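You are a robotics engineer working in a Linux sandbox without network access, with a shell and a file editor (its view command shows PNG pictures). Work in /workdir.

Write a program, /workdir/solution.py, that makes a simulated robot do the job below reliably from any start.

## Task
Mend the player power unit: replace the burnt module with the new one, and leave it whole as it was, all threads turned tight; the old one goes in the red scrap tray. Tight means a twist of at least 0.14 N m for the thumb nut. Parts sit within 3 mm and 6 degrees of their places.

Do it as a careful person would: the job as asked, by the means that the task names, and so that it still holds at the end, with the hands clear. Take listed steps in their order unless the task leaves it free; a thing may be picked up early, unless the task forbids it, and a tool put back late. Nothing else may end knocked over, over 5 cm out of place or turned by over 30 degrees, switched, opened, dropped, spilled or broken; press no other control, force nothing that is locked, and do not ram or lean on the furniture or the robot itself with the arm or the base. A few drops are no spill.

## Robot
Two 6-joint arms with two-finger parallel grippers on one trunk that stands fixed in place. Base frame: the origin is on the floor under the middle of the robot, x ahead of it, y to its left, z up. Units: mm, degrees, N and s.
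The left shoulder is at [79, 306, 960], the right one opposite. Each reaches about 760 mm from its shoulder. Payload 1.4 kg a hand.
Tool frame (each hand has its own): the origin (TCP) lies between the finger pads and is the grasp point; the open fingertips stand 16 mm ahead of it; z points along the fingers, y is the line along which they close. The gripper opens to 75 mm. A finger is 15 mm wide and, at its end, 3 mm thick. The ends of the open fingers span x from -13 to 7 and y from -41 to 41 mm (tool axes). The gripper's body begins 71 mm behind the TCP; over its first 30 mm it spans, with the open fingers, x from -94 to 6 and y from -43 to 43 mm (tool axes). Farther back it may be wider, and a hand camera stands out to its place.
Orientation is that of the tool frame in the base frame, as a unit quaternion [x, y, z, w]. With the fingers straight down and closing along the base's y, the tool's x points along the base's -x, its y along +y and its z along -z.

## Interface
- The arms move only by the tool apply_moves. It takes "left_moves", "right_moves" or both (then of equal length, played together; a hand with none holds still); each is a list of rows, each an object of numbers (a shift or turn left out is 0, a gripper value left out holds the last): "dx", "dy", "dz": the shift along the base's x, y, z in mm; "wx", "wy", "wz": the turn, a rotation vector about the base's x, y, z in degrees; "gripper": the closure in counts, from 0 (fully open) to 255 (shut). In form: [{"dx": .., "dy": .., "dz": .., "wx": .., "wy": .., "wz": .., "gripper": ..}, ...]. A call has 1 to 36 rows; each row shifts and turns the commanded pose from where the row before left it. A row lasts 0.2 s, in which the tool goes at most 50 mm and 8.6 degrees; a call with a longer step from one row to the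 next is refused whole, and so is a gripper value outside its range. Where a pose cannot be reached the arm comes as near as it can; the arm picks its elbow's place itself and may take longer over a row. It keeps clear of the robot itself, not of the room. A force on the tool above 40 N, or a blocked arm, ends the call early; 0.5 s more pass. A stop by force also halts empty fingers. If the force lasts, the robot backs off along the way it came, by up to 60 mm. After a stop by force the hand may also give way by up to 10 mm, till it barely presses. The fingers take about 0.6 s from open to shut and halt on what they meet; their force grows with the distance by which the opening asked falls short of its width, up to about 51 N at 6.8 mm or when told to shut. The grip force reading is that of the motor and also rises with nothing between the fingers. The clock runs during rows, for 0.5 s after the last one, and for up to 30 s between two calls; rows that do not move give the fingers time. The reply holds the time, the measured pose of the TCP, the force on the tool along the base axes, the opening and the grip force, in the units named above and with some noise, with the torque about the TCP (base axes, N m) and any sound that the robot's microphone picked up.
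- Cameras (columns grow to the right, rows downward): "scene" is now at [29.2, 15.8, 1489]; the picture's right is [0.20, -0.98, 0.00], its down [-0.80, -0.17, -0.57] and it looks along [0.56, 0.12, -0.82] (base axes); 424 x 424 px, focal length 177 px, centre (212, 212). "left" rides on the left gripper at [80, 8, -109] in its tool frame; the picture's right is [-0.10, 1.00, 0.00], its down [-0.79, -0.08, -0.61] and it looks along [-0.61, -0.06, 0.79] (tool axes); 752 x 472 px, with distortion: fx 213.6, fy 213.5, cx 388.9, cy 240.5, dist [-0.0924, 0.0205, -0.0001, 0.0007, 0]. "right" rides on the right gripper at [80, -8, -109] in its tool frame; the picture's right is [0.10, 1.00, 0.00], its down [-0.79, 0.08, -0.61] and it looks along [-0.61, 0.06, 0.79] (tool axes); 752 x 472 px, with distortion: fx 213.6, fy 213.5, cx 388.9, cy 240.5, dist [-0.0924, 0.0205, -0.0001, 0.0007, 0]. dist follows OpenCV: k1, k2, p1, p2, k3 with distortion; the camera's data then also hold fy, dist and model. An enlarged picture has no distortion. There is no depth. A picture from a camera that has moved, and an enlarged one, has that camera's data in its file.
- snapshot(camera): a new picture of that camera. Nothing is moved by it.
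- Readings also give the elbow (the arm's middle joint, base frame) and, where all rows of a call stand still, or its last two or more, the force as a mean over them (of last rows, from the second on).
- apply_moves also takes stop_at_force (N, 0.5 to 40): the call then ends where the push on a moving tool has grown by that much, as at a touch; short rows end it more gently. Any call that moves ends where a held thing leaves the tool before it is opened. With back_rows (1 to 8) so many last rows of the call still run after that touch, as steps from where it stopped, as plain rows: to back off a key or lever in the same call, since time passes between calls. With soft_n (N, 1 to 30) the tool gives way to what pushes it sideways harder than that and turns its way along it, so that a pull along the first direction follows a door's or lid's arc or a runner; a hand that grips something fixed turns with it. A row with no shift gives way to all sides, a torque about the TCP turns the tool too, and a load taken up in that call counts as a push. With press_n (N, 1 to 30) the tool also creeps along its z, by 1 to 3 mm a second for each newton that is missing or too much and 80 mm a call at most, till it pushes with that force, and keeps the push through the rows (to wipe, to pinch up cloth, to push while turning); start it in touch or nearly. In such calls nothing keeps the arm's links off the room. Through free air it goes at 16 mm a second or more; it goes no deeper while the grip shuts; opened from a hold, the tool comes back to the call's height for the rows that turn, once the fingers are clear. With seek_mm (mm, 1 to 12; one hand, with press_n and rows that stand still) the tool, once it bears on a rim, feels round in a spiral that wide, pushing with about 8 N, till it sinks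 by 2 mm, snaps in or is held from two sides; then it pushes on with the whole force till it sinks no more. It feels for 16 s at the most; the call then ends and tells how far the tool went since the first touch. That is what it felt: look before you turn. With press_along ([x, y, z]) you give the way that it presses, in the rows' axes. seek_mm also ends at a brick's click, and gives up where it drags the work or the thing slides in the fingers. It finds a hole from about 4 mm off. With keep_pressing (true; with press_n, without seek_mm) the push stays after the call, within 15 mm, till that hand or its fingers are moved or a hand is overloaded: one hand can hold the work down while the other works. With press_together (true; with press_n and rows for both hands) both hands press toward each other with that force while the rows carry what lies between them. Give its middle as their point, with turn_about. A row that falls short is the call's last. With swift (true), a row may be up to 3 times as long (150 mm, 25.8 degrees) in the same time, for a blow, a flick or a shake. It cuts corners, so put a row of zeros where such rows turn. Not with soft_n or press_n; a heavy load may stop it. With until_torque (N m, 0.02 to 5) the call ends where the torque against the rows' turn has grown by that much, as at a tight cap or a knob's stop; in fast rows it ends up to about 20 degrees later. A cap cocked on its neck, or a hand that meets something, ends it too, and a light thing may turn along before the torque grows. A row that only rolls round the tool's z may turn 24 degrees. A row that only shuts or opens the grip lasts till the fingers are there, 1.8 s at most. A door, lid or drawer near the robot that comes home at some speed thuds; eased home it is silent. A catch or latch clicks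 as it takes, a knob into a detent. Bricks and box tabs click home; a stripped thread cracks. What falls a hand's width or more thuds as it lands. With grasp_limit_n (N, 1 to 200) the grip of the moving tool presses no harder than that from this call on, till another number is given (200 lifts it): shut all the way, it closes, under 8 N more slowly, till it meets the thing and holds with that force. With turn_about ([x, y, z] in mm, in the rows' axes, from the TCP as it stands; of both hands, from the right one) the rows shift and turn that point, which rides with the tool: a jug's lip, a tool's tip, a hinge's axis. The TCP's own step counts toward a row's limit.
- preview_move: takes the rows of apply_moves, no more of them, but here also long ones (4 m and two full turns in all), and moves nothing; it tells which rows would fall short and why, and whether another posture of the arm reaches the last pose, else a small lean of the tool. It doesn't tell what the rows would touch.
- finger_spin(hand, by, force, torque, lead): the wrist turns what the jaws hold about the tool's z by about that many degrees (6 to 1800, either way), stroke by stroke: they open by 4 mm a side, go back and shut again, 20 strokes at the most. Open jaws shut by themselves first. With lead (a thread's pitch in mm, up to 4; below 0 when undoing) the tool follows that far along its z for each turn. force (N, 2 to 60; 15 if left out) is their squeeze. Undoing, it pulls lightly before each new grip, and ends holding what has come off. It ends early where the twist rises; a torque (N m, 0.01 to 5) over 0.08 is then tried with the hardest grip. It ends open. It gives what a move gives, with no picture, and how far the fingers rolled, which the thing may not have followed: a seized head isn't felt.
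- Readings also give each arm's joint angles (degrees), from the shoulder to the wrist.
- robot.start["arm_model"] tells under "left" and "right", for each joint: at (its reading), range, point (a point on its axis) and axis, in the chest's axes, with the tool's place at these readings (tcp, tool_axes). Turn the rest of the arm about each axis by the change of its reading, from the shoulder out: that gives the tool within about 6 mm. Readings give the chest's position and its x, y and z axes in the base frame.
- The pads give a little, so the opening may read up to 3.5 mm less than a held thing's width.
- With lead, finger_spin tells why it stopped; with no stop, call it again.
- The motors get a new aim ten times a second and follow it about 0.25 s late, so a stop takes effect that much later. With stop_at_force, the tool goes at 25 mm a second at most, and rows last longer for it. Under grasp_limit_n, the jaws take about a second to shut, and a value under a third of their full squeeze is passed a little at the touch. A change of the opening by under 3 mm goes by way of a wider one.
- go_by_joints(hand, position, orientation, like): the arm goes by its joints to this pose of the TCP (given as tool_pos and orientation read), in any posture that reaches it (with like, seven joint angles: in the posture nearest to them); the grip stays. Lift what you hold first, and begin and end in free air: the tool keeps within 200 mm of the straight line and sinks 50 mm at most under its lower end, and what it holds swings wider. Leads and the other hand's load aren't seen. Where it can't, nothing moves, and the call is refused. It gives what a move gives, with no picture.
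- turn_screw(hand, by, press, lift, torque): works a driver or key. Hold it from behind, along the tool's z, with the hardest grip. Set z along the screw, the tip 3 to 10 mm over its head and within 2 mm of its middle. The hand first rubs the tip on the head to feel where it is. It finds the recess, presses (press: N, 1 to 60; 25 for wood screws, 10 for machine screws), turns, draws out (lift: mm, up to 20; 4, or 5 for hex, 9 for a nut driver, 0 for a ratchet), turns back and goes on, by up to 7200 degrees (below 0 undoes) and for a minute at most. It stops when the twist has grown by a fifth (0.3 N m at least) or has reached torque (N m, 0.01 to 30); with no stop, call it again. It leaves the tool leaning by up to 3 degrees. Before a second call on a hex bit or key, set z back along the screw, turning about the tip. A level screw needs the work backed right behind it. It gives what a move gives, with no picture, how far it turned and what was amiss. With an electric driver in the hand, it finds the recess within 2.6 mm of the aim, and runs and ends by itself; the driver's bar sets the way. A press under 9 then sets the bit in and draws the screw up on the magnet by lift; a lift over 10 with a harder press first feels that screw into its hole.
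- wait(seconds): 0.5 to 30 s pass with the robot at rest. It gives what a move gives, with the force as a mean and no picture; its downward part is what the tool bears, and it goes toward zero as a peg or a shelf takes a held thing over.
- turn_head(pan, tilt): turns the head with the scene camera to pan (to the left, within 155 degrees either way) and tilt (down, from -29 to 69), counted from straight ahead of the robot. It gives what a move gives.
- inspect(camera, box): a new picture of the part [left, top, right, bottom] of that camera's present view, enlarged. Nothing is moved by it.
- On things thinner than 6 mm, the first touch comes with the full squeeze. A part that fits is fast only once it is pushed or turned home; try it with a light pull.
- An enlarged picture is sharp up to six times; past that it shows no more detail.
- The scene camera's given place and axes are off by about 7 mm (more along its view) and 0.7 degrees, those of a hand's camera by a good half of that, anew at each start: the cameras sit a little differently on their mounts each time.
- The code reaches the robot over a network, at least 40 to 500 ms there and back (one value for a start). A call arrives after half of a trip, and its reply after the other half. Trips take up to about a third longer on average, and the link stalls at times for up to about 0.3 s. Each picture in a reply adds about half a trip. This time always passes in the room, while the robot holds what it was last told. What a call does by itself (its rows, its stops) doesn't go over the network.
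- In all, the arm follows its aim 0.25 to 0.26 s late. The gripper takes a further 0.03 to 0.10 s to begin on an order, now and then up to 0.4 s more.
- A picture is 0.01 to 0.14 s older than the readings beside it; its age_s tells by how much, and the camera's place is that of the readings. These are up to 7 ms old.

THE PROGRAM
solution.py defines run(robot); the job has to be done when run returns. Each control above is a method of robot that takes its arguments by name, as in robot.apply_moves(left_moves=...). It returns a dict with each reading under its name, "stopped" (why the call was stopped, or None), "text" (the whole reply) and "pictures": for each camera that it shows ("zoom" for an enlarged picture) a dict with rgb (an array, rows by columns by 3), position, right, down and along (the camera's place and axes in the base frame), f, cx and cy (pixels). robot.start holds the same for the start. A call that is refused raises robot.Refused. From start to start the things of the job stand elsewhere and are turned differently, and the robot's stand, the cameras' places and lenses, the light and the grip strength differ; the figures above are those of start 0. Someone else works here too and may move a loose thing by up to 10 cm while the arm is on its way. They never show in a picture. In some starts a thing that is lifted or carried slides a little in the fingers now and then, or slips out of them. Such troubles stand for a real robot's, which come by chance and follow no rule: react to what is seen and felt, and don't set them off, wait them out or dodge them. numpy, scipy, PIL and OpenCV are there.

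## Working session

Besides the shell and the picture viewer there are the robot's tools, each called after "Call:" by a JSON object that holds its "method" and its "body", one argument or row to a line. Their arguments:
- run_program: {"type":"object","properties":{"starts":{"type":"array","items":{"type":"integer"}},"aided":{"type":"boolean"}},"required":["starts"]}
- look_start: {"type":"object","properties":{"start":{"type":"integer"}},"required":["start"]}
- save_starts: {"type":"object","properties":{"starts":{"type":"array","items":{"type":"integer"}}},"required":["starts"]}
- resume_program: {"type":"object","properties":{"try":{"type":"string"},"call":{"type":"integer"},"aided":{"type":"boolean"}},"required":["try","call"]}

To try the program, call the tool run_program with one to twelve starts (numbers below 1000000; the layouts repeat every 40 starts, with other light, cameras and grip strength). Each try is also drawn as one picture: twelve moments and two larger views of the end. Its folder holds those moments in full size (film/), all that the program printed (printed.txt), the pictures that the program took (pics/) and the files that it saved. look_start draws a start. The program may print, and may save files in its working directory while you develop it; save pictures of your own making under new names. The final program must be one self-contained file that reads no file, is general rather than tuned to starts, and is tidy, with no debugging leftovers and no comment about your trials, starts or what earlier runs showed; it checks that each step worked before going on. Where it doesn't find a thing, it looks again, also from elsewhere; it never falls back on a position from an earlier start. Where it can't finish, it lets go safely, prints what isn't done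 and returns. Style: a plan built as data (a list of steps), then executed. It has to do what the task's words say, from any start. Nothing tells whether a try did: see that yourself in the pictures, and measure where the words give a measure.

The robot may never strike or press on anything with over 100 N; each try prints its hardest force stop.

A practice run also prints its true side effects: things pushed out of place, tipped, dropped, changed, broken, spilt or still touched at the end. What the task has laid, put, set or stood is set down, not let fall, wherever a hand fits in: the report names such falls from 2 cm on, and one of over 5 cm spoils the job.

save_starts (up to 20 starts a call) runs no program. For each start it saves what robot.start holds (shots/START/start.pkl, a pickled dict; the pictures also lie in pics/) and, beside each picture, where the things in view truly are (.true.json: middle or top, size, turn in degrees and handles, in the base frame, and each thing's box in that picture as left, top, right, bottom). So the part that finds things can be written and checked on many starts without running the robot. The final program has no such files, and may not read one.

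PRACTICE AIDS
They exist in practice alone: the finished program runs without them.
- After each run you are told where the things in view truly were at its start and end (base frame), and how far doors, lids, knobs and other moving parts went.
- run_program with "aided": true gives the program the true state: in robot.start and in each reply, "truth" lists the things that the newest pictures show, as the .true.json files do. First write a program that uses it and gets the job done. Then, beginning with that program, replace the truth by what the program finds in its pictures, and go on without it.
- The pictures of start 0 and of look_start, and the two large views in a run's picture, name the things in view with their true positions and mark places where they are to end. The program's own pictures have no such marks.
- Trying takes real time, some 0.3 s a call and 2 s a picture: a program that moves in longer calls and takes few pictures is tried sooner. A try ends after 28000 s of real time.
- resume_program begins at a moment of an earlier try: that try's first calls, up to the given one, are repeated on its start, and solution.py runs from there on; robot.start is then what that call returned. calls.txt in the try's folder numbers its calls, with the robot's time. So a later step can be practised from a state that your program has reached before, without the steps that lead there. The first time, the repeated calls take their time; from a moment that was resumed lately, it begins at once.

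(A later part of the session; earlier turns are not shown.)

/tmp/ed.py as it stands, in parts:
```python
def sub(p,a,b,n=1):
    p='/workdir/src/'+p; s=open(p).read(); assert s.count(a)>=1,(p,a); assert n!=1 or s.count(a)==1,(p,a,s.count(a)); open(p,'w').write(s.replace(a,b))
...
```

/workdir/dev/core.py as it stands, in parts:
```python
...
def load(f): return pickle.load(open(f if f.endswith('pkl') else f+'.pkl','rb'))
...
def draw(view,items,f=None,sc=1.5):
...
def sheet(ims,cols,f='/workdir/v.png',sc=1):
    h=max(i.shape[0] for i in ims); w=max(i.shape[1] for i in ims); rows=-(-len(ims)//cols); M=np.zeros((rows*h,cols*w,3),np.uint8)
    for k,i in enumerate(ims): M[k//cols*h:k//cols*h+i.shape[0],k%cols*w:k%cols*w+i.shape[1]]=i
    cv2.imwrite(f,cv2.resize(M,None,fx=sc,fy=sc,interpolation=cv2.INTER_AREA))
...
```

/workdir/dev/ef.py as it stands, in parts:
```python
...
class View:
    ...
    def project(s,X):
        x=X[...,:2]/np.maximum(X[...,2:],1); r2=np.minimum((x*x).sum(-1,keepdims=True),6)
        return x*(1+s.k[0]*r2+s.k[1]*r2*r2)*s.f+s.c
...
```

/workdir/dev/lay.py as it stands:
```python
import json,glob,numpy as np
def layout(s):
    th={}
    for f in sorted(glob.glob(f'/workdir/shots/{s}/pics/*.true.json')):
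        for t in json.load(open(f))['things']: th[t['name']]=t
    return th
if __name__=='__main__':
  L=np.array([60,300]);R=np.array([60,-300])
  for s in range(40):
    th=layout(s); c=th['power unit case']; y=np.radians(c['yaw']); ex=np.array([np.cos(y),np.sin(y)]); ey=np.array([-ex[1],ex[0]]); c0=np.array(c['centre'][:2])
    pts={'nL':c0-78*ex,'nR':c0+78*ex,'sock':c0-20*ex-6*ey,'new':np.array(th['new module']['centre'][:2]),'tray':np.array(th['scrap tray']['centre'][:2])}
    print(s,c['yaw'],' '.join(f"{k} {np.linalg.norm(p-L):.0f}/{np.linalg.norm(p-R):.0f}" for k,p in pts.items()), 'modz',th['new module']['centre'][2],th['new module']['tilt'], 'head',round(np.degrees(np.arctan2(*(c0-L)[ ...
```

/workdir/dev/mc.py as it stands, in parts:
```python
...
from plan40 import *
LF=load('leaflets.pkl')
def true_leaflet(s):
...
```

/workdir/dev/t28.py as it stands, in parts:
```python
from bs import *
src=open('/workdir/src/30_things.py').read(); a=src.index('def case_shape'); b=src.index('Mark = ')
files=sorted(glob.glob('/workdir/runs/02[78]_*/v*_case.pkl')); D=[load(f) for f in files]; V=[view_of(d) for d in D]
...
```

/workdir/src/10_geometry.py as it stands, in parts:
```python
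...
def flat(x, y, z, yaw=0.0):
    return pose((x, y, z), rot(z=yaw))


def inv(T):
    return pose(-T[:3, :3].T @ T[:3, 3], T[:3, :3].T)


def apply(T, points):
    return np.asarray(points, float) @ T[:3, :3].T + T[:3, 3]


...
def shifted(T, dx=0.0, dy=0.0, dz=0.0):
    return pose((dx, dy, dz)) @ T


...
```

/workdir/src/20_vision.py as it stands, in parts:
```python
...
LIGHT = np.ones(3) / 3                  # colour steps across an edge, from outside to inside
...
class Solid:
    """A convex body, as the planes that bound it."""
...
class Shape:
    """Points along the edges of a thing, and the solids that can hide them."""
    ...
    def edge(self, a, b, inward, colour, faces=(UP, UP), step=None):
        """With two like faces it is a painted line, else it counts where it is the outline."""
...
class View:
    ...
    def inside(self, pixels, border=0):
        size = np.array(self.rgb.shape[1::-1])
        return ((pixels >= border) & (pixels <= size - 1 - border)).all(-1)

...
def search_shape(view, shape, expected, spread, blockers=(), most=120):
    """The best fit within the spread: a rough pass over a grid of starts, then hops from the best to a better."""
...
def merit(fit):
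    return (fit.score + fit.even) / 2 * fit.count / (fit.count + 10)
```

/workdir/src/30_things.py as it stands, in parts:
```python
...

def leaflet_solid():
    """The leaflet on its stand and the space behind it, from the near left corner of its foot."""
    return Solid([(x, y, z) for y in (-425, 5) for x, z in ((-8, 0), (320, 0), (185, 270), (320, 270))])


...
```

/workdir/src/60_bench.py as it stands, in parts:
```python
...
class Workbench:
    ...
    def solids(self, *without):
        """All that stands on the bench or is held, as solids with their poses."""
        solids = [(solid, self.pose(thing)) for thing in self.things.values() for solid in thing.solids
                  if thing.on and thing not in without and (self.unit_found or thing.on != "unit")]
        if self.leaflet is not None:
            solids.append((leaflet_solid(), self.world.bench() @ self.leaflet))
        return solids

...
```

```bash
cd /workdir && cat dev/harness.py; ls runs/051_start2035 | head -20; ls runs/051_start2035 | wc -l; grep -n "" runs/051_start2035/log.txt | grep -i "right\| r " | cut -c1-170 | head -40
```

```text
"""runs the plan with logging, state dumps per step and resume"""
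from core import *
import core, traceback, sys
LOG=open('log.txt','a',buffering=1)
def log(*a): print(*a,file=LOG)
def plain(v):
    if isinstance(v,(list,tuple)): return all(plain(x) for x in v)
    if isinstance(v,(dict,set)): return all(plain(x) for x in (v.values() if isinstance(v,dict) else v))
    return v is None or isinstance(v,(np.ndarray,np.generic,float,int,str,bool))
def objects(job):
    o=dict(job=job,bench=job.bench,world=job.world,left=job.left,right=job.right); o.update(job.things); return o
STATIC={'size','paint','faces','grip','seat','turns','corners','middle','outline','name','mounts'}
def dump(job,f,**more): pickle.dump(dict(objs={n:{k:v for k,v in o.__dict__.items() if k not in STATIC and plain(v)} for n,o in objects(job).items()},**more),open(f,'wb'))
def both(*a): log('!!!!!',*a); print(*a)
core.print=both
class Dev:
    def __init__(s,robot,resume=None):
        s.r=Spy(robot); first=robot.start; s.step=0; s.n=0
        if first['t']>0:
            d=load(resume); s.r.start=load(d['start']); s.startfile=d['start']
        else:
            s.startfile=os.getcwd()+'/start.pkl'; pickle.dump(first,open(s.startfile,'wb'))
        s.job=job=Job(s.r)
        if first['t']>0:
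            job.link.readings=first; s.step=d['step']; s.r.calls=d['calls']
            for n,o in objects(job).items(): o.__dict__.update(d['objs'].get(n,{}))
        s.patch()
    def t(s): return '%5.1f #%d'%(s.job.link.readings['t'],s.r.calls)
    def patch(s):
        job=s.job; w=job.world; b=job.bench; search,learn,call=w.search,w.learn,job.link.call
        names={id(t.shape):t.name for t in job.things.values()}
        def search2(view,shape,parent,local,slack,blockers=()):
            t0=time.time(); f=search(view,shape,parent,local,slack,blockers); s.n+=1; nm=names.get(id(shape),'fingers')
            E=inv(w.camera(view))@parent(w.state)@local; d=twist(inv(E)@f.pose); tag='v%03d_%s'%(s.n,nm.replace(' ',''))
            log(s.t(),tag,view.camera[0],'sc %.2f n %d'%(f.score,f.count),'d',d[:3].round(1),d[3:].round(1),'%.1fs'%(time.time()-t0))
            back=inv(w.camera(view)); cv2.imwrite(tag+'.jpg',draw(view,[(shape,f.pose,[(x,back@T) for x,T in blockers])],sc=1))
            pickle.dump(dict(gains=job.link.gains[view.camera],png=cv2.imencode('.png',view.rgb)[1],f=view.focal,c=view.centre,given=view.given,camera=view.camera,C=w.camera(view),E=E,fit=tuple(f),U=w.unit(),blockers=[(x,back@T) for x,T in blockers],truth=s.r.truth),open(tag+'.pkl','wb'))
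            return f
        w.search=search2
        po=b.pick_out
        def po2(view,thing,rise=None,hints=()):
            t0=time.time(); S=po(view,thing,rise,hints); T=S[0].pose if S else None; s.n+=1; tag='v%03d_find_%s'%(s.n,thing.name.replace(' ',''))
            log(s.t(),tag,view.camera[0],['%.2f %s y%.0f t%.0f'%(x.worth,x.middle.round(0),yaw_of(x.pose),tilt_of(x.pose)) for x in S],'%.1fs'%(time.time()-t0))
            cv2.imwrite(tag+'.jpg',draw(view,[] if T is None else [(thing.shape,inv(w.camera(view))@T)],sc=1))
            pickle.dump(dict(gains=job.link.gains[view.camera],png=cv2.imencode('.png',view.rgb)[1],f=view.focal,c=view.centre,given=view.given,camera=view.camera,C=w.camera(view),U=w.unit(),truth=s.r.truth,known={n:(t.on,t.place) for n,t in b.things.items()}),open(tag+'.pkl','wb'))
            return S
        b.pick_out=po2
        def call2(name,**k):
            r=call(name,**k)
            if name in('apply_moves','finger_spin','wait'):
                arm=job.right if 'right_moves' in k or k.get('hand')=='right' else job.left; h=arm.name; T=inv(w.unit())@arm.tool()
                fr=sys._getframe(1); st=[]
                while fr and len(st)<9:
                    if fr.f_code.co_name not in('call','follow','line','<genexpr>','call2') and 'src' in fr.f_code.co_filename: st.append(fr.f_code.co_name)
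                    fr=fr.f_back
                extra=[l for l in r['text'].split('\n') if not l.startswith(('t:','left_','right_','chest','head pan','left joints','right joints','stops so','stopped in'))]
                log(s.t(),h[0],'<'.join(st[:2]),'U',(T@inv(PINCH))[:3,3].round(1),'F',r[h+'_contact_force'],*(['Mz',r[h+'_ft_torque'][2]] if 'tighten' in st else []),'op',r[h+'_opening'],('lead %.1f'%(arm.linkage.forward(arm.joints()+arm.lead)-arm.linkage.forward(arm.joints()))[2,3] if arm.lead.any() else ''),(r['stopped'] or ''),extra or '')
            return r
        job.link.call=call2
        osf=b.off_seat
        def os2(thing):
            v=osf(thing); fr=sys._getframe(1); fr.f_code.co_name!='turn_nut' and log('      off',thing.name,fr.f_code.co_name,v.round(2),'tilt %.1f'%tilt_of(b.pose(thing)),s.true(thing)); return v
        b.off_seat=os2
    TRUE={'clamp':'heat sink clamp','case':'power unit case'}
    def true(s,thing):
        tr={t['name']:t for t in s.r.truth or []}; c=tr.get('power unit case')
        if not c: return ''
        U=inv(flat(*c['centre'][:2],750,c['yaw'])); key=s.TRUE.get(thing.name,thing.name); key='nut' if 'nut' in key else key
        return [(apply(U,t['centre']).round(0).tolist(),t.get('tilt'),*([wrap(t['yaw']-c['yaw'])] if key=='nut' else [])) for n,t in tr.items() if n==key or (key in n and key!='heat sink')]
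    def save(s,tag=None):
        dump(s.job,'state%s.pkl'%(s.step if tag is None else tag),step=s.step,calls=s.r.calls,start=s.startfile)
    def go(s,upto=99,tries=1):
        job=s.job
        while s.step<min(upto,len(PLAN)):
            step=PLAN[s.step]; s.save(); log('=====',s.step,step,s.t(),time.strftime('%H:%M:%S'),'cpu %.0f'%time.process_time()); t0=time.time()
            try:
                if tries>1: ok=carry_out(job,step)
                else: getattr(job,step[0])(*step[1:]); ok=True
            except Exception as e:
                ok=False; log(traceback.format_exc()); print('step',s.step,step,s.t(),repr(e)[:200])
            if not ok: s.save('_fail'); return False
            s.step+=1
        s.save(); log('===== end',s.step,s.t()); print('reached step',s.step,s.t()); return True
def start_no(): return int(os.getcwd().split('start')[-1])
def dropper(d,plan,seed=0):
    """opens the fingers during a carry, as a slip would; plan: {(step index): number of drops}"""
    job=d.job; call=job.link.call; rng=np.random.default_rng(seed); plan=dict(plan)
    def call3(name,**k):
        h='left' if 'left_moves' in k else 'right'; arm=job.bench.arms[h]; th=job.bench.held_by(arm)
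        if name=='apply_moves' and k.get('swift') and th and plan.get(d.step,0)>0 and len(k[h+'_moves'])>3 and arm.opening()>th.width-GIVE:
            plan[d.step]-=1; rows=[dict(r) for r in k[h+'_moves']]; i=int(rng.integers(0,len(rows)-1)); rows=rows[:i+3]
            rows[i]['gripper']=counts(min(75,th.width+8)); call(name,**{h+'_moves':rows},swift=True)
            r=dict(call(name,**{h+'_moves':[{'gripper':counts(th.width-SQUEEZE)},{},{},{},{},{}]})); r['stopped']='DROP TEST row %d of %d'%(i,len(k[h+'_moves']))
            d.r.snapshot(camera='scene'); log('   DROPPED',th.name,d.true(th)); return r
        return call(name,**k)
    job.link.call=call3
calls.txt
film.png
log.txt
printed.txt
solution.py
start.pkl
state0.pkl
state1.pkl
state10.pkl
state11.pkl
state12.pkl
state13.pkl
state14.pkl
state15.pkl
state16.pkl
state2.pkl
state3.pkl
state4.pkl
state5.pkl
state6.pkl
445
2:  5.9 #2 r travel<stand_back U [ 201.8 -349.   224.1] F [0.0, 1.2, 0.4] op 75.3   
91:===== 3 ('unscrew', 'right nut') 156.8 #79 07:10:27 cpu 38
99:170.6 #87 v032_rightnut l sc 1.00 n 66 d [-0.3  0.1  0.5] [-0.4 -0.1  0. ] 0.1s
100:      off right nut see_nut [-0.19  0.04  0.47] tilt 0.4 [([78.0, 0.0, 59.0], 0, 0.0)]
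108:191.0 #95 v034_rightnut l sc 0.98 n 66 d [-0.3  0.2  0.1] [-0. -0.  0.] 0.2s
109:      off right nut see_nut [-0.15  0.08  1.87] tilt 0.0 [([78.0, -1.0, 60.0], 0, -125.0)]
117:210.8 #103 v036_rightnut l sc 1.00 n 66 d [-0.5  0.2 -0.2] [-0.1 -0.1  0.1] 0.1s
118:      off right nut see_nut [-0.24  0.1   3.03] tilt 0.1 [([78.0, 0.0, 62.0], 0, 100.0)]
126:230.9 #111 v038_rightnut l sc 1.00 n 66 d [-0.3  0.5  0.1] [-0.1 -0.1  0.1] 0.1s
127:      off right nut see_nut [-0.18  0.18  4.43] tilt 0.2 [([78.0, -1.0, 63.0], 0, -26.0)]
137:252.6 #121 v040_rightnut l sc 0.95 n 66 d [ 0.   0.3 -0.1] [-0.1  0.1  0.1] 0.1s
138:      off right nut see_nut [-0.02  0.08  5.64] tilt 0.1 [([78.0, 0.0, 64.0], 0, -152.0)]
143:257.8 #126 v041_rightnut l sc 0.97 n 40 d [-0.  -0.  -0.4] [-0.6 -2.7 -0.1] 0.3s
144:257.8 #126 v042_rightnut l sc 0.54 n 68 d [-0.5 -0.1  0.4] [0.1 0.5 0. ] 1.1s
146:264.0 #128 v043_rightnut l sc 1.00 n 40 d [-0.1  0.8 -1.2] [ 0.2  2.9 -0.2] 0.1s
147:264.0 #128 v044_rightnut l sc 0.57 n 75 d [ 0.6 -0.4  1. ] [ 2.5 -1.9  0.1] 0.4s
153:270.7 #134 v045_rightnut l sc 1.00 n 66 d [-0.3  1.3  1.8] [-0.4  0.2 -0.3] 2.0s
154:270.7 #134 v046_rightnut l sc 0.62 n 94 d [-0.3 -1.5 -1.6] [-0.5  0.3  0.5] 2.1s
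175:314.1 #153 r travel<hold_unit U [ 67.6 -15.  126.6] F [0.5, -1.2, 0.8] op 40.0   
176:314.1 #154 v052_fingers r sc 0.94 n 114 d [-4.2  5.4  0.9] [ 0.2  0.1 -0.1] 0.7s
177:314.1 #155 v053_case r sc 0.82 n 321 d [ -3.1 -10.5   0.1] [-0.3 -0.   0.7] 8.1s
178:322.8 #156 r travel<hold_unit U [32.5  5.8 70.5] F [-0.7, -1.4, 1.4] op 0.3   
179:322.8 #157 v054_case r sc 0.92 n 340 d [-1.3 -2.6  1.3] [ 0.  -0.   0.1] 1.6s
180:325.9 #158 r settle<hold_unit U [32.9  7.5 39.2] F [-0.1, -1.3, 0.9] op 0.3   
181:327.3 #159 r sink<hold_unit U [30.   8.6 34.3] F [-0.9, -0.9, 1.4] op 0.3   
182:328.6 #160 r push<hold_unit U [29.9  8.8 34.1] F [-0.4, -0.3, 1.7] op 0.3 lead -21.5  
183:329.8 #161 r push<hold_unit U [30.4  8.4 33.1] F [-0.5, -0.3, 3.4] op 0.3 lead -37.1  
184:331.0 #162 r push<hold_unit U [30.3  7.9 32.2] F [1.6, 0.0, 4.3] op 0.3 lead -52.4  
238:418.6 #214 r push<travel U [30.3  8.3 34.9] F [0.3, -0.4, 0.4] op 0.3   
239:420.2 #215 r shift<travel U [30.9  7.8 82.4] F [-0.3, 0.9, -0.8] op 0.3   
240:427.3 #216 r travel<stand_back U [ 604.5 -192.7  228.7] F [-0.9, 1.6, -0.6] op 0.3   
260:468.8 #235 r travel<go_over U [356.2 -20.9 189.7] F [-0.3, 0.3, 0.5] op 49.8   
261:468.8 #236 v079_tray r sc 1.00 n 132 d [ 6.1  7.4 -3.2] [ 0.5 -0.2 -0.9] 11.2s
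262:468.8 #237 v080_find_newmodule r ['0.85 [ 390. -127.  754.] y-69 t0'] 5.9s
263:477.5 #238 r travel<go_over U [379.5 -39.2 180.6] F [-2.3, -0.1, -0.6] op 49.8   
264:477.5 #239 v081_tray r sc 1.00 n 116 d [ 0.4 -2.4 -0.9] [-0.  -0.1 -0.2] 10.3s
265:477.5 #240 v082_find_newmodule r ['0.98 [ 391. -126.  754.] y-69 t0'] 6.0s
266:477.5 #241 v083_newmodule r sc 1.00 n 100 d [ 0.3 -1.1  2.5] [ 0.1 -0.9 -0.4] 4.7s
267:477.5 #241 v084_newmodule r sc 0.80 n 99 d [-0.4  1.2  2.6] [ 0.1  0.4 -0. ] 5.9s
269:491.5 #242 r travel<stand_back U [ 605.7 -190.8  228.7] F [0.2, -0.7, 0.8] op 49.8   
```

```bash
cd /workdir/dev && cat > lf.py <<'E'
from core import *
import sys
LF=load('leaflets.pkl')
def view_of(d):
    pic=dict(rgb=cv2.imdecode(d['png'],1),f=d['f'],cx=d['c'][0]+.5,cy=d['c'][1]+.5,position=d['given'][:3,3],right=d['given'][:3,0],down=d['given'][:3,1],along=d['given'][:3,2])
    return View(pic,d['camera'],d.get('gains',1.0))
if __name__=='__main__':
  ims=[]
  for run in sorted(glob.glob('/workdir/runs/0[45]*_start*')):
    s=int(run.split('start')[-1])%40
    fs=[f for f in sorted(glob.glob(run+'/v*_find_newmodule.pkl'))]
    for f in fs:
        try: d=load(f)
        except Exception as e: continue
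        if d['camera']=='scene': continue
        t=LF[s]; L=flat(*t['centre'][:2],750,t['yaw']+90)@flat(-193/2,210,0)
        v=view_of(d)
        sh=Shape(4).edge((0,0,0),(0,-150,0),(1,0,1),LIGHT).edge((0,0,0),(190,0,265),(0,-1,0),LIGHT)
        T=inv(d['C'])@L; n=v.inside(v.project(apply(T,sh.edges[:,0]))).sum()
        print(f[13:],d['camera'],v.rgb.shape,'f %.0f'%v.focal,n)
        if n>30 and len(ims)<9: ims.append(draw(v,[(sh,T)],sc=1))
        break
  sheet(ims,3,sc=0.7)
E
python3 lf.py
```

```text
/040_start15/v115_find_newmodule.pkl right (472, 752, 3) f 595 13
/040_start2/v087_find_newmodule.pkl right (472, 752, 3) f 321 0
/040_start25/v078_find_newmodule.pkl right (472, 752, 3) f 816 28
/040_start34/v112_find_newmodule.pkl left (472, 752, 3) f 350 10
/041_start11/v112_find_newmodule.pkl right (472, 752, 3) f 428 50
/041_start25/v080_find_newmodule.pkl right (472, 752, 3) f 810 28
/041_start34/v082_find_newmodule.pkl left (472, 752, 3) f 371 3
/041_start7/v096_find_newmodule.pkl left (472, 752, 3) f 319 0
/043_start73/v011_find_newmodule.pkl right (472, 752, 3) f 327 0
/044_start55/v014_find_newmodule.pkl right (472, 752, 3) f 598 0
/044_start72/v013_find_newmodule.pkl right (472, 752, 3) f 314 0
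/044_start73/v012_find_newmodule.pkl right (472, 752, 3) f 360 0
/045_start53/v083_find_newmodule.pkl right (472, 752, 3) f 427 70
/045_start72/v082_find_newmodule.pkl left (472, 752, 3) f 638 0
/045_start73/v083_find_newmodule.pkl right (472, 752, 3) f 340 0
/045_start76/v087_find_newmodule.pkl left (472, 752, 3) f 386 0
/046_start45/v085_find_newmodule.pkl right (472, 752, 3) f 535 68
/046_start49/v086_find_newmodule.pkl right (472, 752, 3) f 676 35
/046_start53/v083_find_newmodule.pkl right (472, 752, 3) f 427 72
/046_start60/v080_find_newmodule.pkl right (472, 752, 3) f 361 74
/046_start69/v092_find_newmodule.pkl right (472, 752, 3) f 695 35
/046_start78/v081_find_newmodule.pkl right (472, 752, 3) f 430 79
/047_start40/v092_find_newmodule.pkl right (472, 752, 3) f 320 72
/047_start41/v083_find_newmodule.pkl right (472, 752, 3) f 526 60
/047_start44/v109_find_newmodule.pkl right (472, 752, 3) f 536 64
/047_start65/v093_find_newmodule.pkl right (472, 752, 3) f 689 37
/047_start74/v103_find_newmodule.pkl left (472, 752, 3) f 580 0
/047_start86/v087_find_newmodule.pkl right (472, 752, 3) f 489 54
/047_start95/v084_find_newmodule.pkl right (472, 752, 3) f 605 0
/048_start48/v084_find_newmodule.pkl left (472, 752, 3) f 362 0
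/048_start50/v084_find_newmodule.pkl right (472, 752, 3) f 311 0
/048_start52/v083_find_newmodule.pkl right (472, 752, 3) f 328 0
/048_start56/v080_find_newmodule.pkl right (472, 752, 3) f 324 0
/048_start57/v083_find_newmodule.pkl right (472, 752, 3) f 325 13
/048_start58/v083_find_newmodule.pkl left (472, 752, 3) f 352 56
/048_start59/v083_find_newmodule.pkl left (472, 752, 3) f 328 64
/048_start61/v081_find_newmodule.pkl left (472, 752, 3) f 360 0
/048_start63/v087_find_newmodule.pkl right (472, 752, 3) f 411 79
/051_start2022/v080_find_newmodule.pkl right (472, 752, 3) f 356 0
/051_start2024/v083_find_newmodule.pkl left (472, 752, 3) f 356 37
/051_start2026/v085_find_newmodule.pkl left (472, 752, 3) f 566 0
/051_start2027/v084_find_newmodule.pkl left (472, 752, 3) f 813 0
/051_start2028/v081_find_newmodule.pkl left (472, 752, 3) f 369 0
/051_start2030/v086_find_newmodule.pkl right (472, 752, 3) f 328 20
/051_start2031/v080_find_newmodule.pkl right (472, 752, 3) f 384 0
/051_start2035/v080_find_newmodule.pkl right (472, 752, 3) f 411 82
/051_start2037/v083_find_newmodule.pkl right (472, 752, 3) f 346 69
/051_start2039/v085_find_newmodule.pkl left (472, 752, 3) f 355 59
```

View /workdir/v.png

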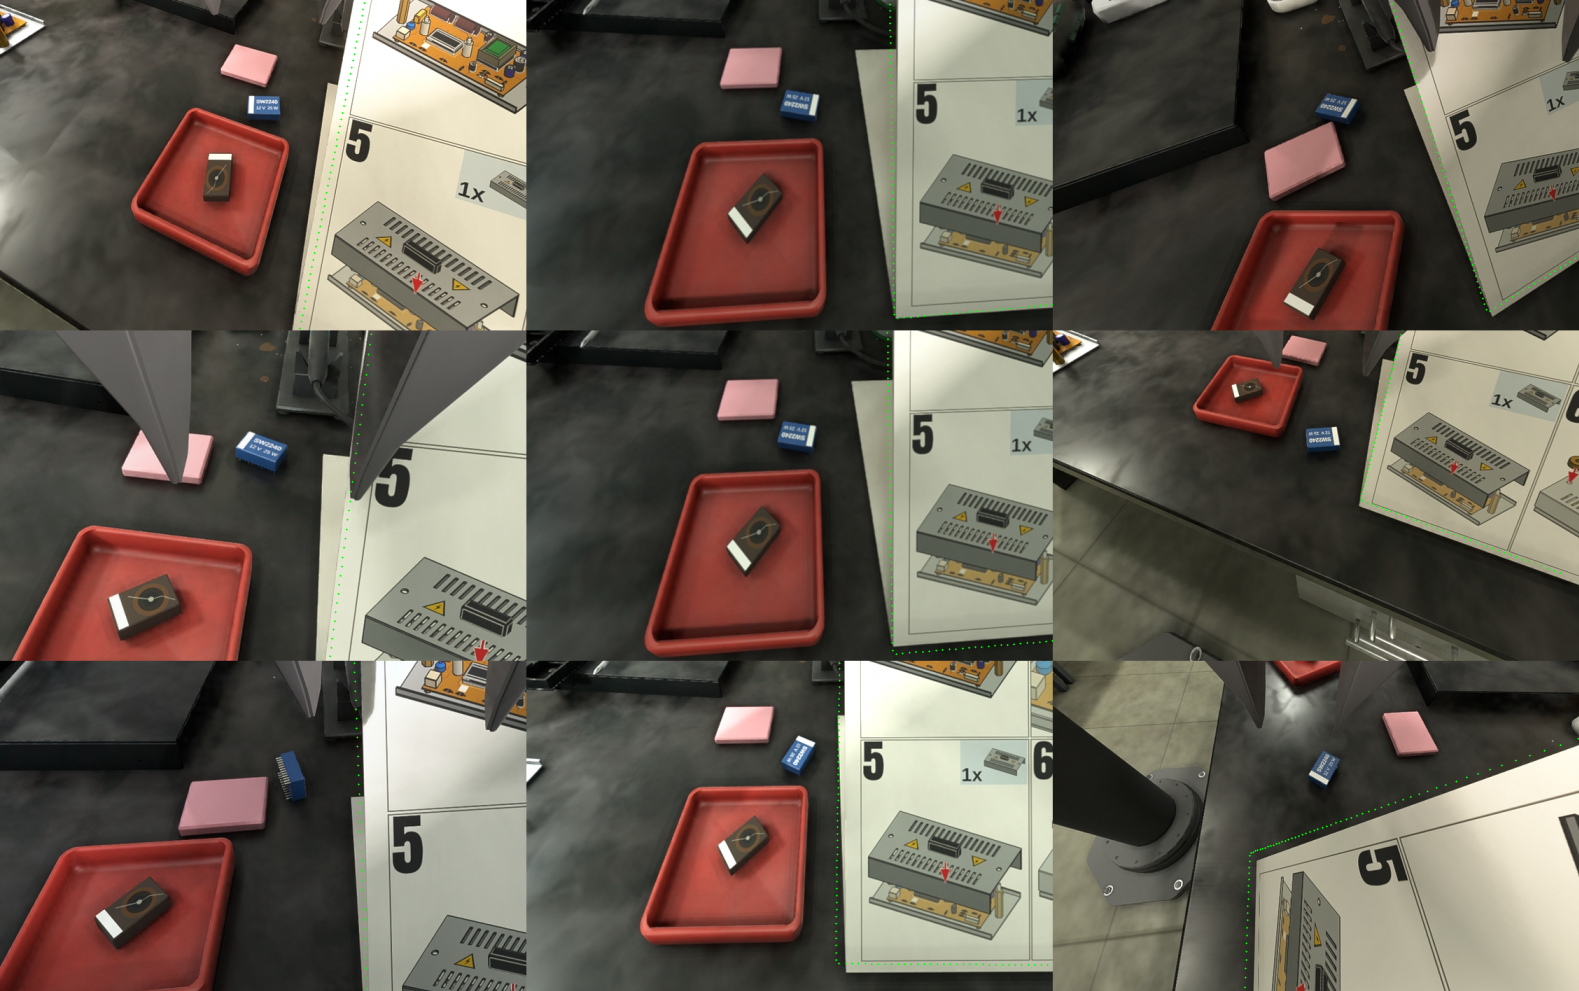

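```bash
cd /workdir/dev && cat > lf2.py <<'E'
from lf import *
from lay import layout
def lshape(depth=190, top=(190,265)):
    shape = Shape(4, grain=8, tolerance=1.0)
    shape.solids.append(Solid([(x, y, z) for y in (-420, 0) for x, z in ((0, 0), (1, 0), top, (top[0]+1,top[1]))]))
    shape.edge((0, -100, 0.5), (0, 0, 0.5), (1, 0, 0), LIGHT).edge((0, 0, 0.5), (depth, 0, 0.5), (0, -1, 0), LIGHT)
    shape.edge((depth, 0, 0.5), (depth, -40, 0.5), (-1, 0, 0), LIGHT, step=2)
    return shape.edge((0, 0, 0), (top[0], 0, top[1]), (0, -1, 0), LIGHT)
def cases():
  for run in sorted(glob.glob('/workdir/runs/0[45]*_start*')):
    s=int(run.split('start')[-1])%40
    fs=[f for f in sorted(glob.glob(run+'/v*_find_newmodule.pkl'))]
    t=LF[s]; L=flat(*t['centre'][:2],750,t['yaw']+90)@flat(-193/2,210,0)
    m=layout(s)['new module']
    if m['centre'][1]-L[1,3]>100: continue
    for f in fs:
        try: d=load(f)
        except Exception as e: continue
        if d['camera']=='scene': continue
        yield f,d,view_of(d),L; break
if __name__=='__main__':
  C=list(cases())
  for depth,top in ((180,(190,265)),(185,(190,265)),(190,(190,265)),(195,(190,265)),(190,(170,265)),(190,(150,265)),(190,(135,265)),(190,(120,265))):
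    sh=lshape(depth,top); r=[]
    for f,d,v,L in C[::2]:
        L=shifted(L,dz=d['U'][2,3]-750)
        fit=search_shape(v,sh,inv(d['C'])@L,np.diag([5,5,3,.6,.6,1.])**2); r.append(merit(fit))
    print(depth,top,np.round(r,2),np.mean(r).round(3),flush=True)
E
time python3 lf2.py
```

```text
180 (190, 265) [0.21 0.68 0.   0.76 0.71 0.7  0.88 0.74 0.49 0.73 0.74] 0.603
185 (190, 265) [0.21 0.68 0.   0.76 0.71 0.88 0.88 0.78 0.68 0.73 0.75] 0.641
190 (190, 265) [0.21 0.91 0.   0.9  0.84 0.88 0.88 0.93 0.71 0.86 0.85] 0.723
195 (190, 265) [0.21 0.9  0.   0.92 0.93 0.88 0.88 0.93 0.72 0.93 0.93] 0.747
190 (170, 265) [0.   0.9  0.   0.9  0.85 0.88 0.88 0.89 0.71 0.87 0.83] 0.7
190 (150, 265) [0.   0.91 0.   0.87 0.82 0.88 0.88 0.86 0.81 0.88 0.83] 0.702
190 (135, 265) [0.   0.91 0.   0.87 0.81 0.87 0.88 0.77 0.81 0.83 0.85] 0.691
190 (120, 265) [0.   0.9  0.   0.87 0.75 0.87 0.88 0.71 0.8  0.82 0.83] 0.675
real	0m6.155s
user	0m6.212s
sys	0m0.120s
```

```bash
cd /workdir/dev && cat > lf3.py <<'E'
from lf2 import *
ims=[]
for run in ['051_start2022','051_start2035','051_start2026','051_start2039']:
    s=int(run.split('start')[-1])%40; t=LF[s]; L=flat(*t['centre'][:2],750,t['yaw']+90)@flat(-193/2,210,0)
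    best=None
    for f in sorted(glob.glob('/workdir/runs/'+run+'/v00*.pkl')):
        d=load(f)
        if d['camera']!='scene': continue
        v=view_of(d); T=inv(d['C'])@L
        if v.inside(v.project(apply(T,np.array([(150,0,265.)]))))[0]: best=f,d,v,T; break
    if not best: continue
    sh=Shape(4).edge((0,0,0),(0,-150,0),(1,0,1),LIGHT).edge((0,0,0),(190,0,265),(0,-1,0),LIGHT).edge((190,0,265),(190,-100,265),(0,-1,0),LIGHT).edge((0,0,0),(134,0,265),(0,-1,0),LIGHT,step=10).edge((134,0,265),(134,-100,265),(0,-1,0),LIGHT,step=10).edge((0,0,0),(193,0,0),(0,-1,0),LIGHT)
    ims.append(draw(v,[(sh,T)],sc=1.8)); print(f)
sheet(ims,2)
E
python3 lf3.py
```

```text
/workdir/runs/051_start2022/v005_find_tray.pkl
/workdir/runs/051_start2035/v005_find_tray.pkl
/workdir/runs/051_start2026/v005_find_tray.pkl
/workdir/runs/051_start2039/v005_find_tray.pkl
```

View /workdir/v.png

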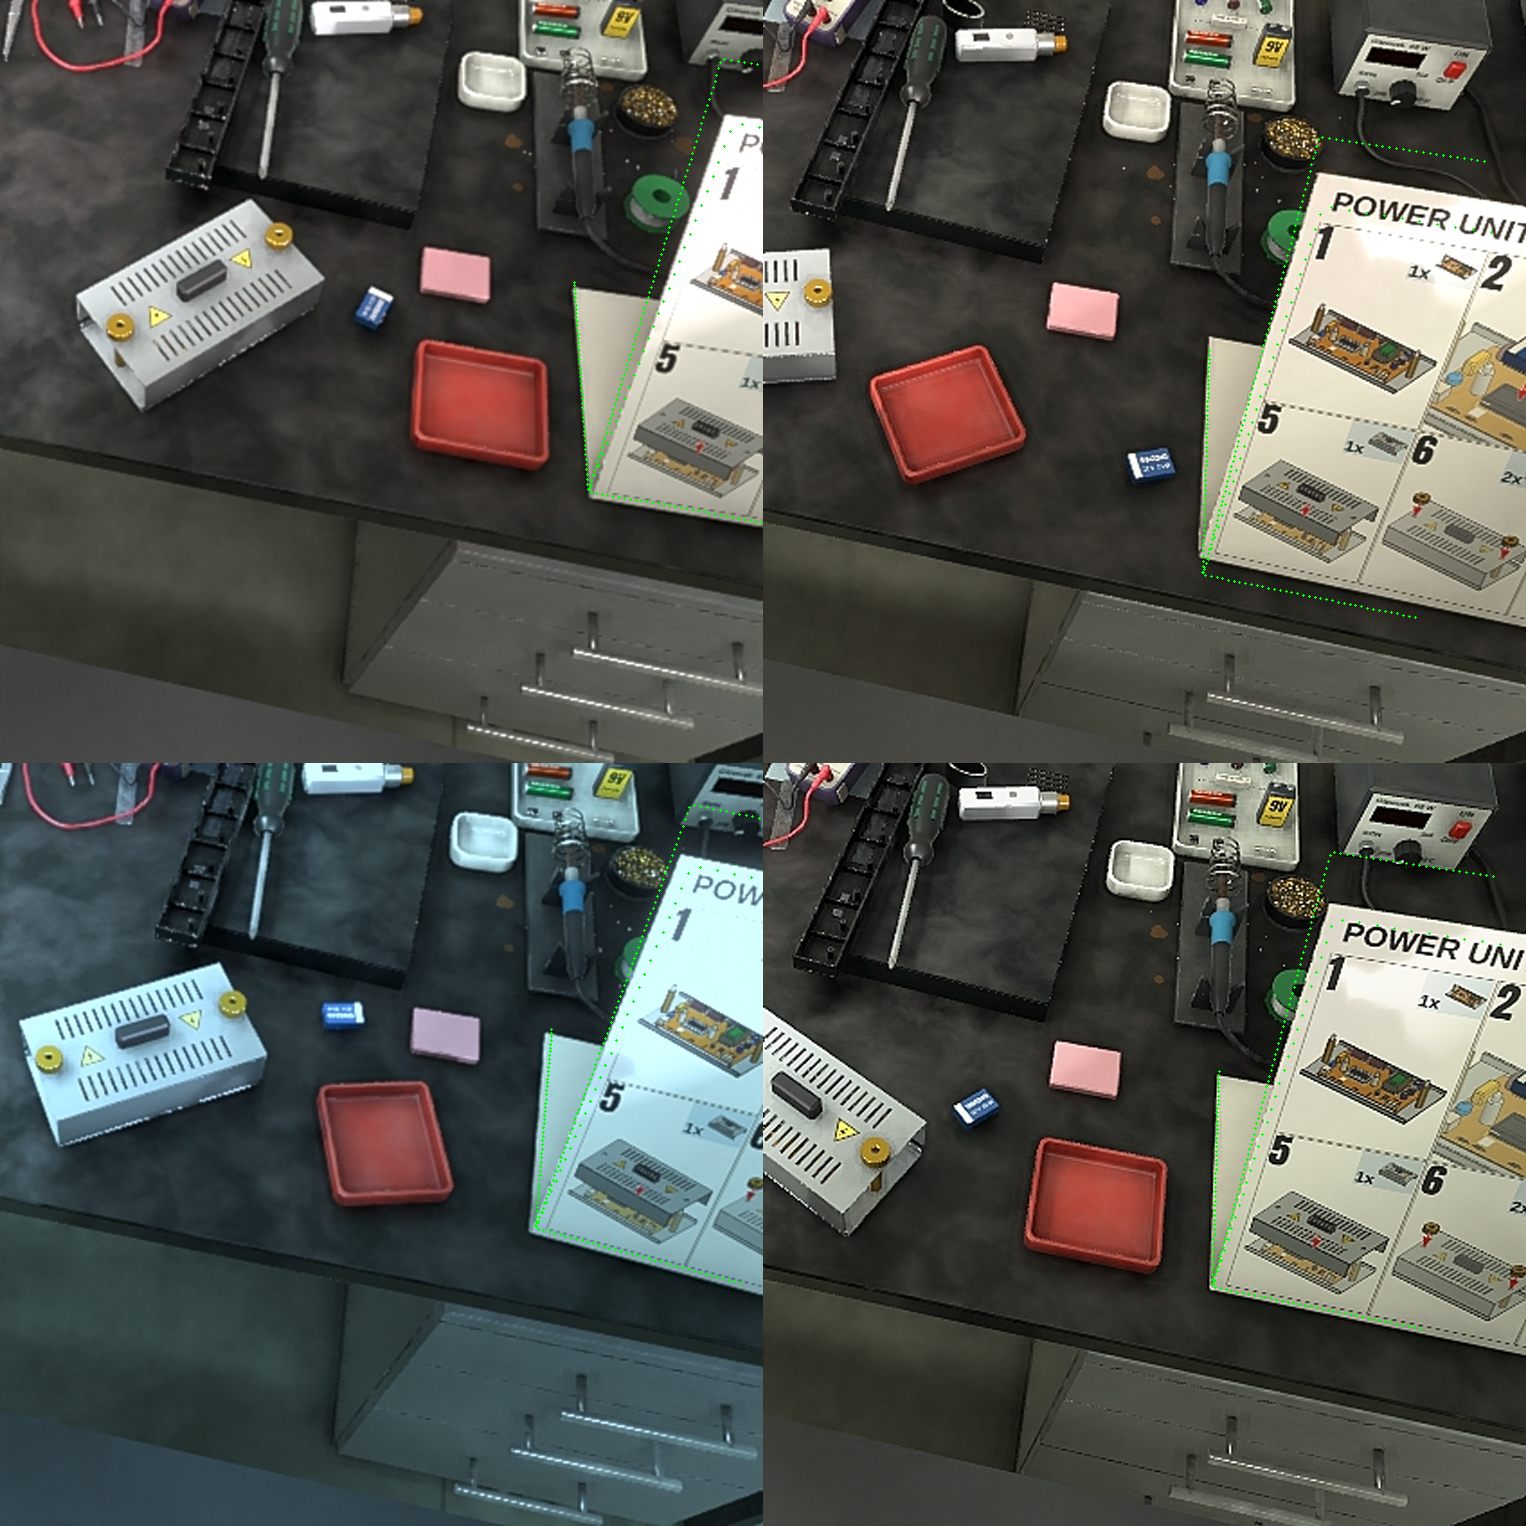

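```bash
cd /workdir/dev && cat ed.py && python3 - <<'E'
from ed import *
sub('30_things','''def leaflet_solid():
    """The leaflet on its stand and the space behind it, from the near left corner of its foot."""
    return Solid([(x, y, z) for y in (-425, 5) for x, z in ((-8, 0), (320, 0), (185, 270), (320, 270))])
''','''def leaflet_shape():
    """The left end of the folded card, its flat foot and its leaning face, from the near corner of the fold."""
    shape = Shape(4, grain=8, tolerance=1)
    shape.solids = [Solid([(x, y, z) for y in (-420, 0) for x, z in ((0, 0), (1, 0), (140, 265), (141, 265))])]
    shape.edge((0, -80, 0), (0, 0, 0), (1, 0, 0), LIGHT).edge((0, 0, 0), (70, 0, 132), (0, -1, 0), LIGHT)
    return shape.edge((0, 0, 0), (193, 0, 0), (0, -1, 0), LIGHT).edge((193, 0, 1), (193, -30, 1), (-1, 0, 0), LIGHT)


LEAFLET_ROOM = Solid([(x, y, z) for y in (-425, 3) for x, z in ((-8, 0), (320, 0), (134, 270), (320, 270))])
''')
E
grep -n "leaflet" ../src/*.py
```

```text
def sub(p,a,b,n=1):
    p='/workdir/src/'+p; s=open(p).read(); assert s.count(a)>=1,(p,a); assert n!=1 or s.count(a)==1,(p,a,s.count(a)); open(p,'w').write(s.replace(a,b))
def between(p,a,b,new):
    p='/workdir/src/'+p; s=open(p).read(); i=s.index(a); j=s.index(b,i+1) if b else len(s); open(p,'w').write(s[:i]+new+s[j:])
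../src/30_things.py:103:def leaflet_solid():
../src/30_things.py:104:    """The leaflet on its stand and the space behind it, from the near left corner of its foot."""
../src/60_bench.py:31:        self.edge, self.leaflet, self.unit_found = 200.0, None, False
../src/60_bench.py:72:        if self.leaflet is not None:
../src/60_bench.py:73:            solids.append((leaflet_solid(), self.world.bench() @ self.leaflet))
../src/60_bench.py:230:        """The bench's edge and the leaflet."""
../src/60_bench.py:235:        self.leaflet = None if corner is None else flat(*corner, 0)
../src/70_planner.py:208:        right = -150 if self.bench.leaflet is None else self.bench.leaflet[1, 3] + 60Traceback (most recent call last):
  File "<stdin>", line 2, in <module>
  File "/workdir/dev/ed.py", line 2, in sub
    p='/workdir/src/'+p; s=open(p).read(); assert s.count(a)>=1,(p,a); assert n!=1 or s.count(a)==1,(p,a,s.count(a)); open(p,'w').write(s.replace(a,b))
                           ~~~~^^^
FileNotFoundError: [Errno 2] No such file or directory: '/workdir/src/30_things'
```

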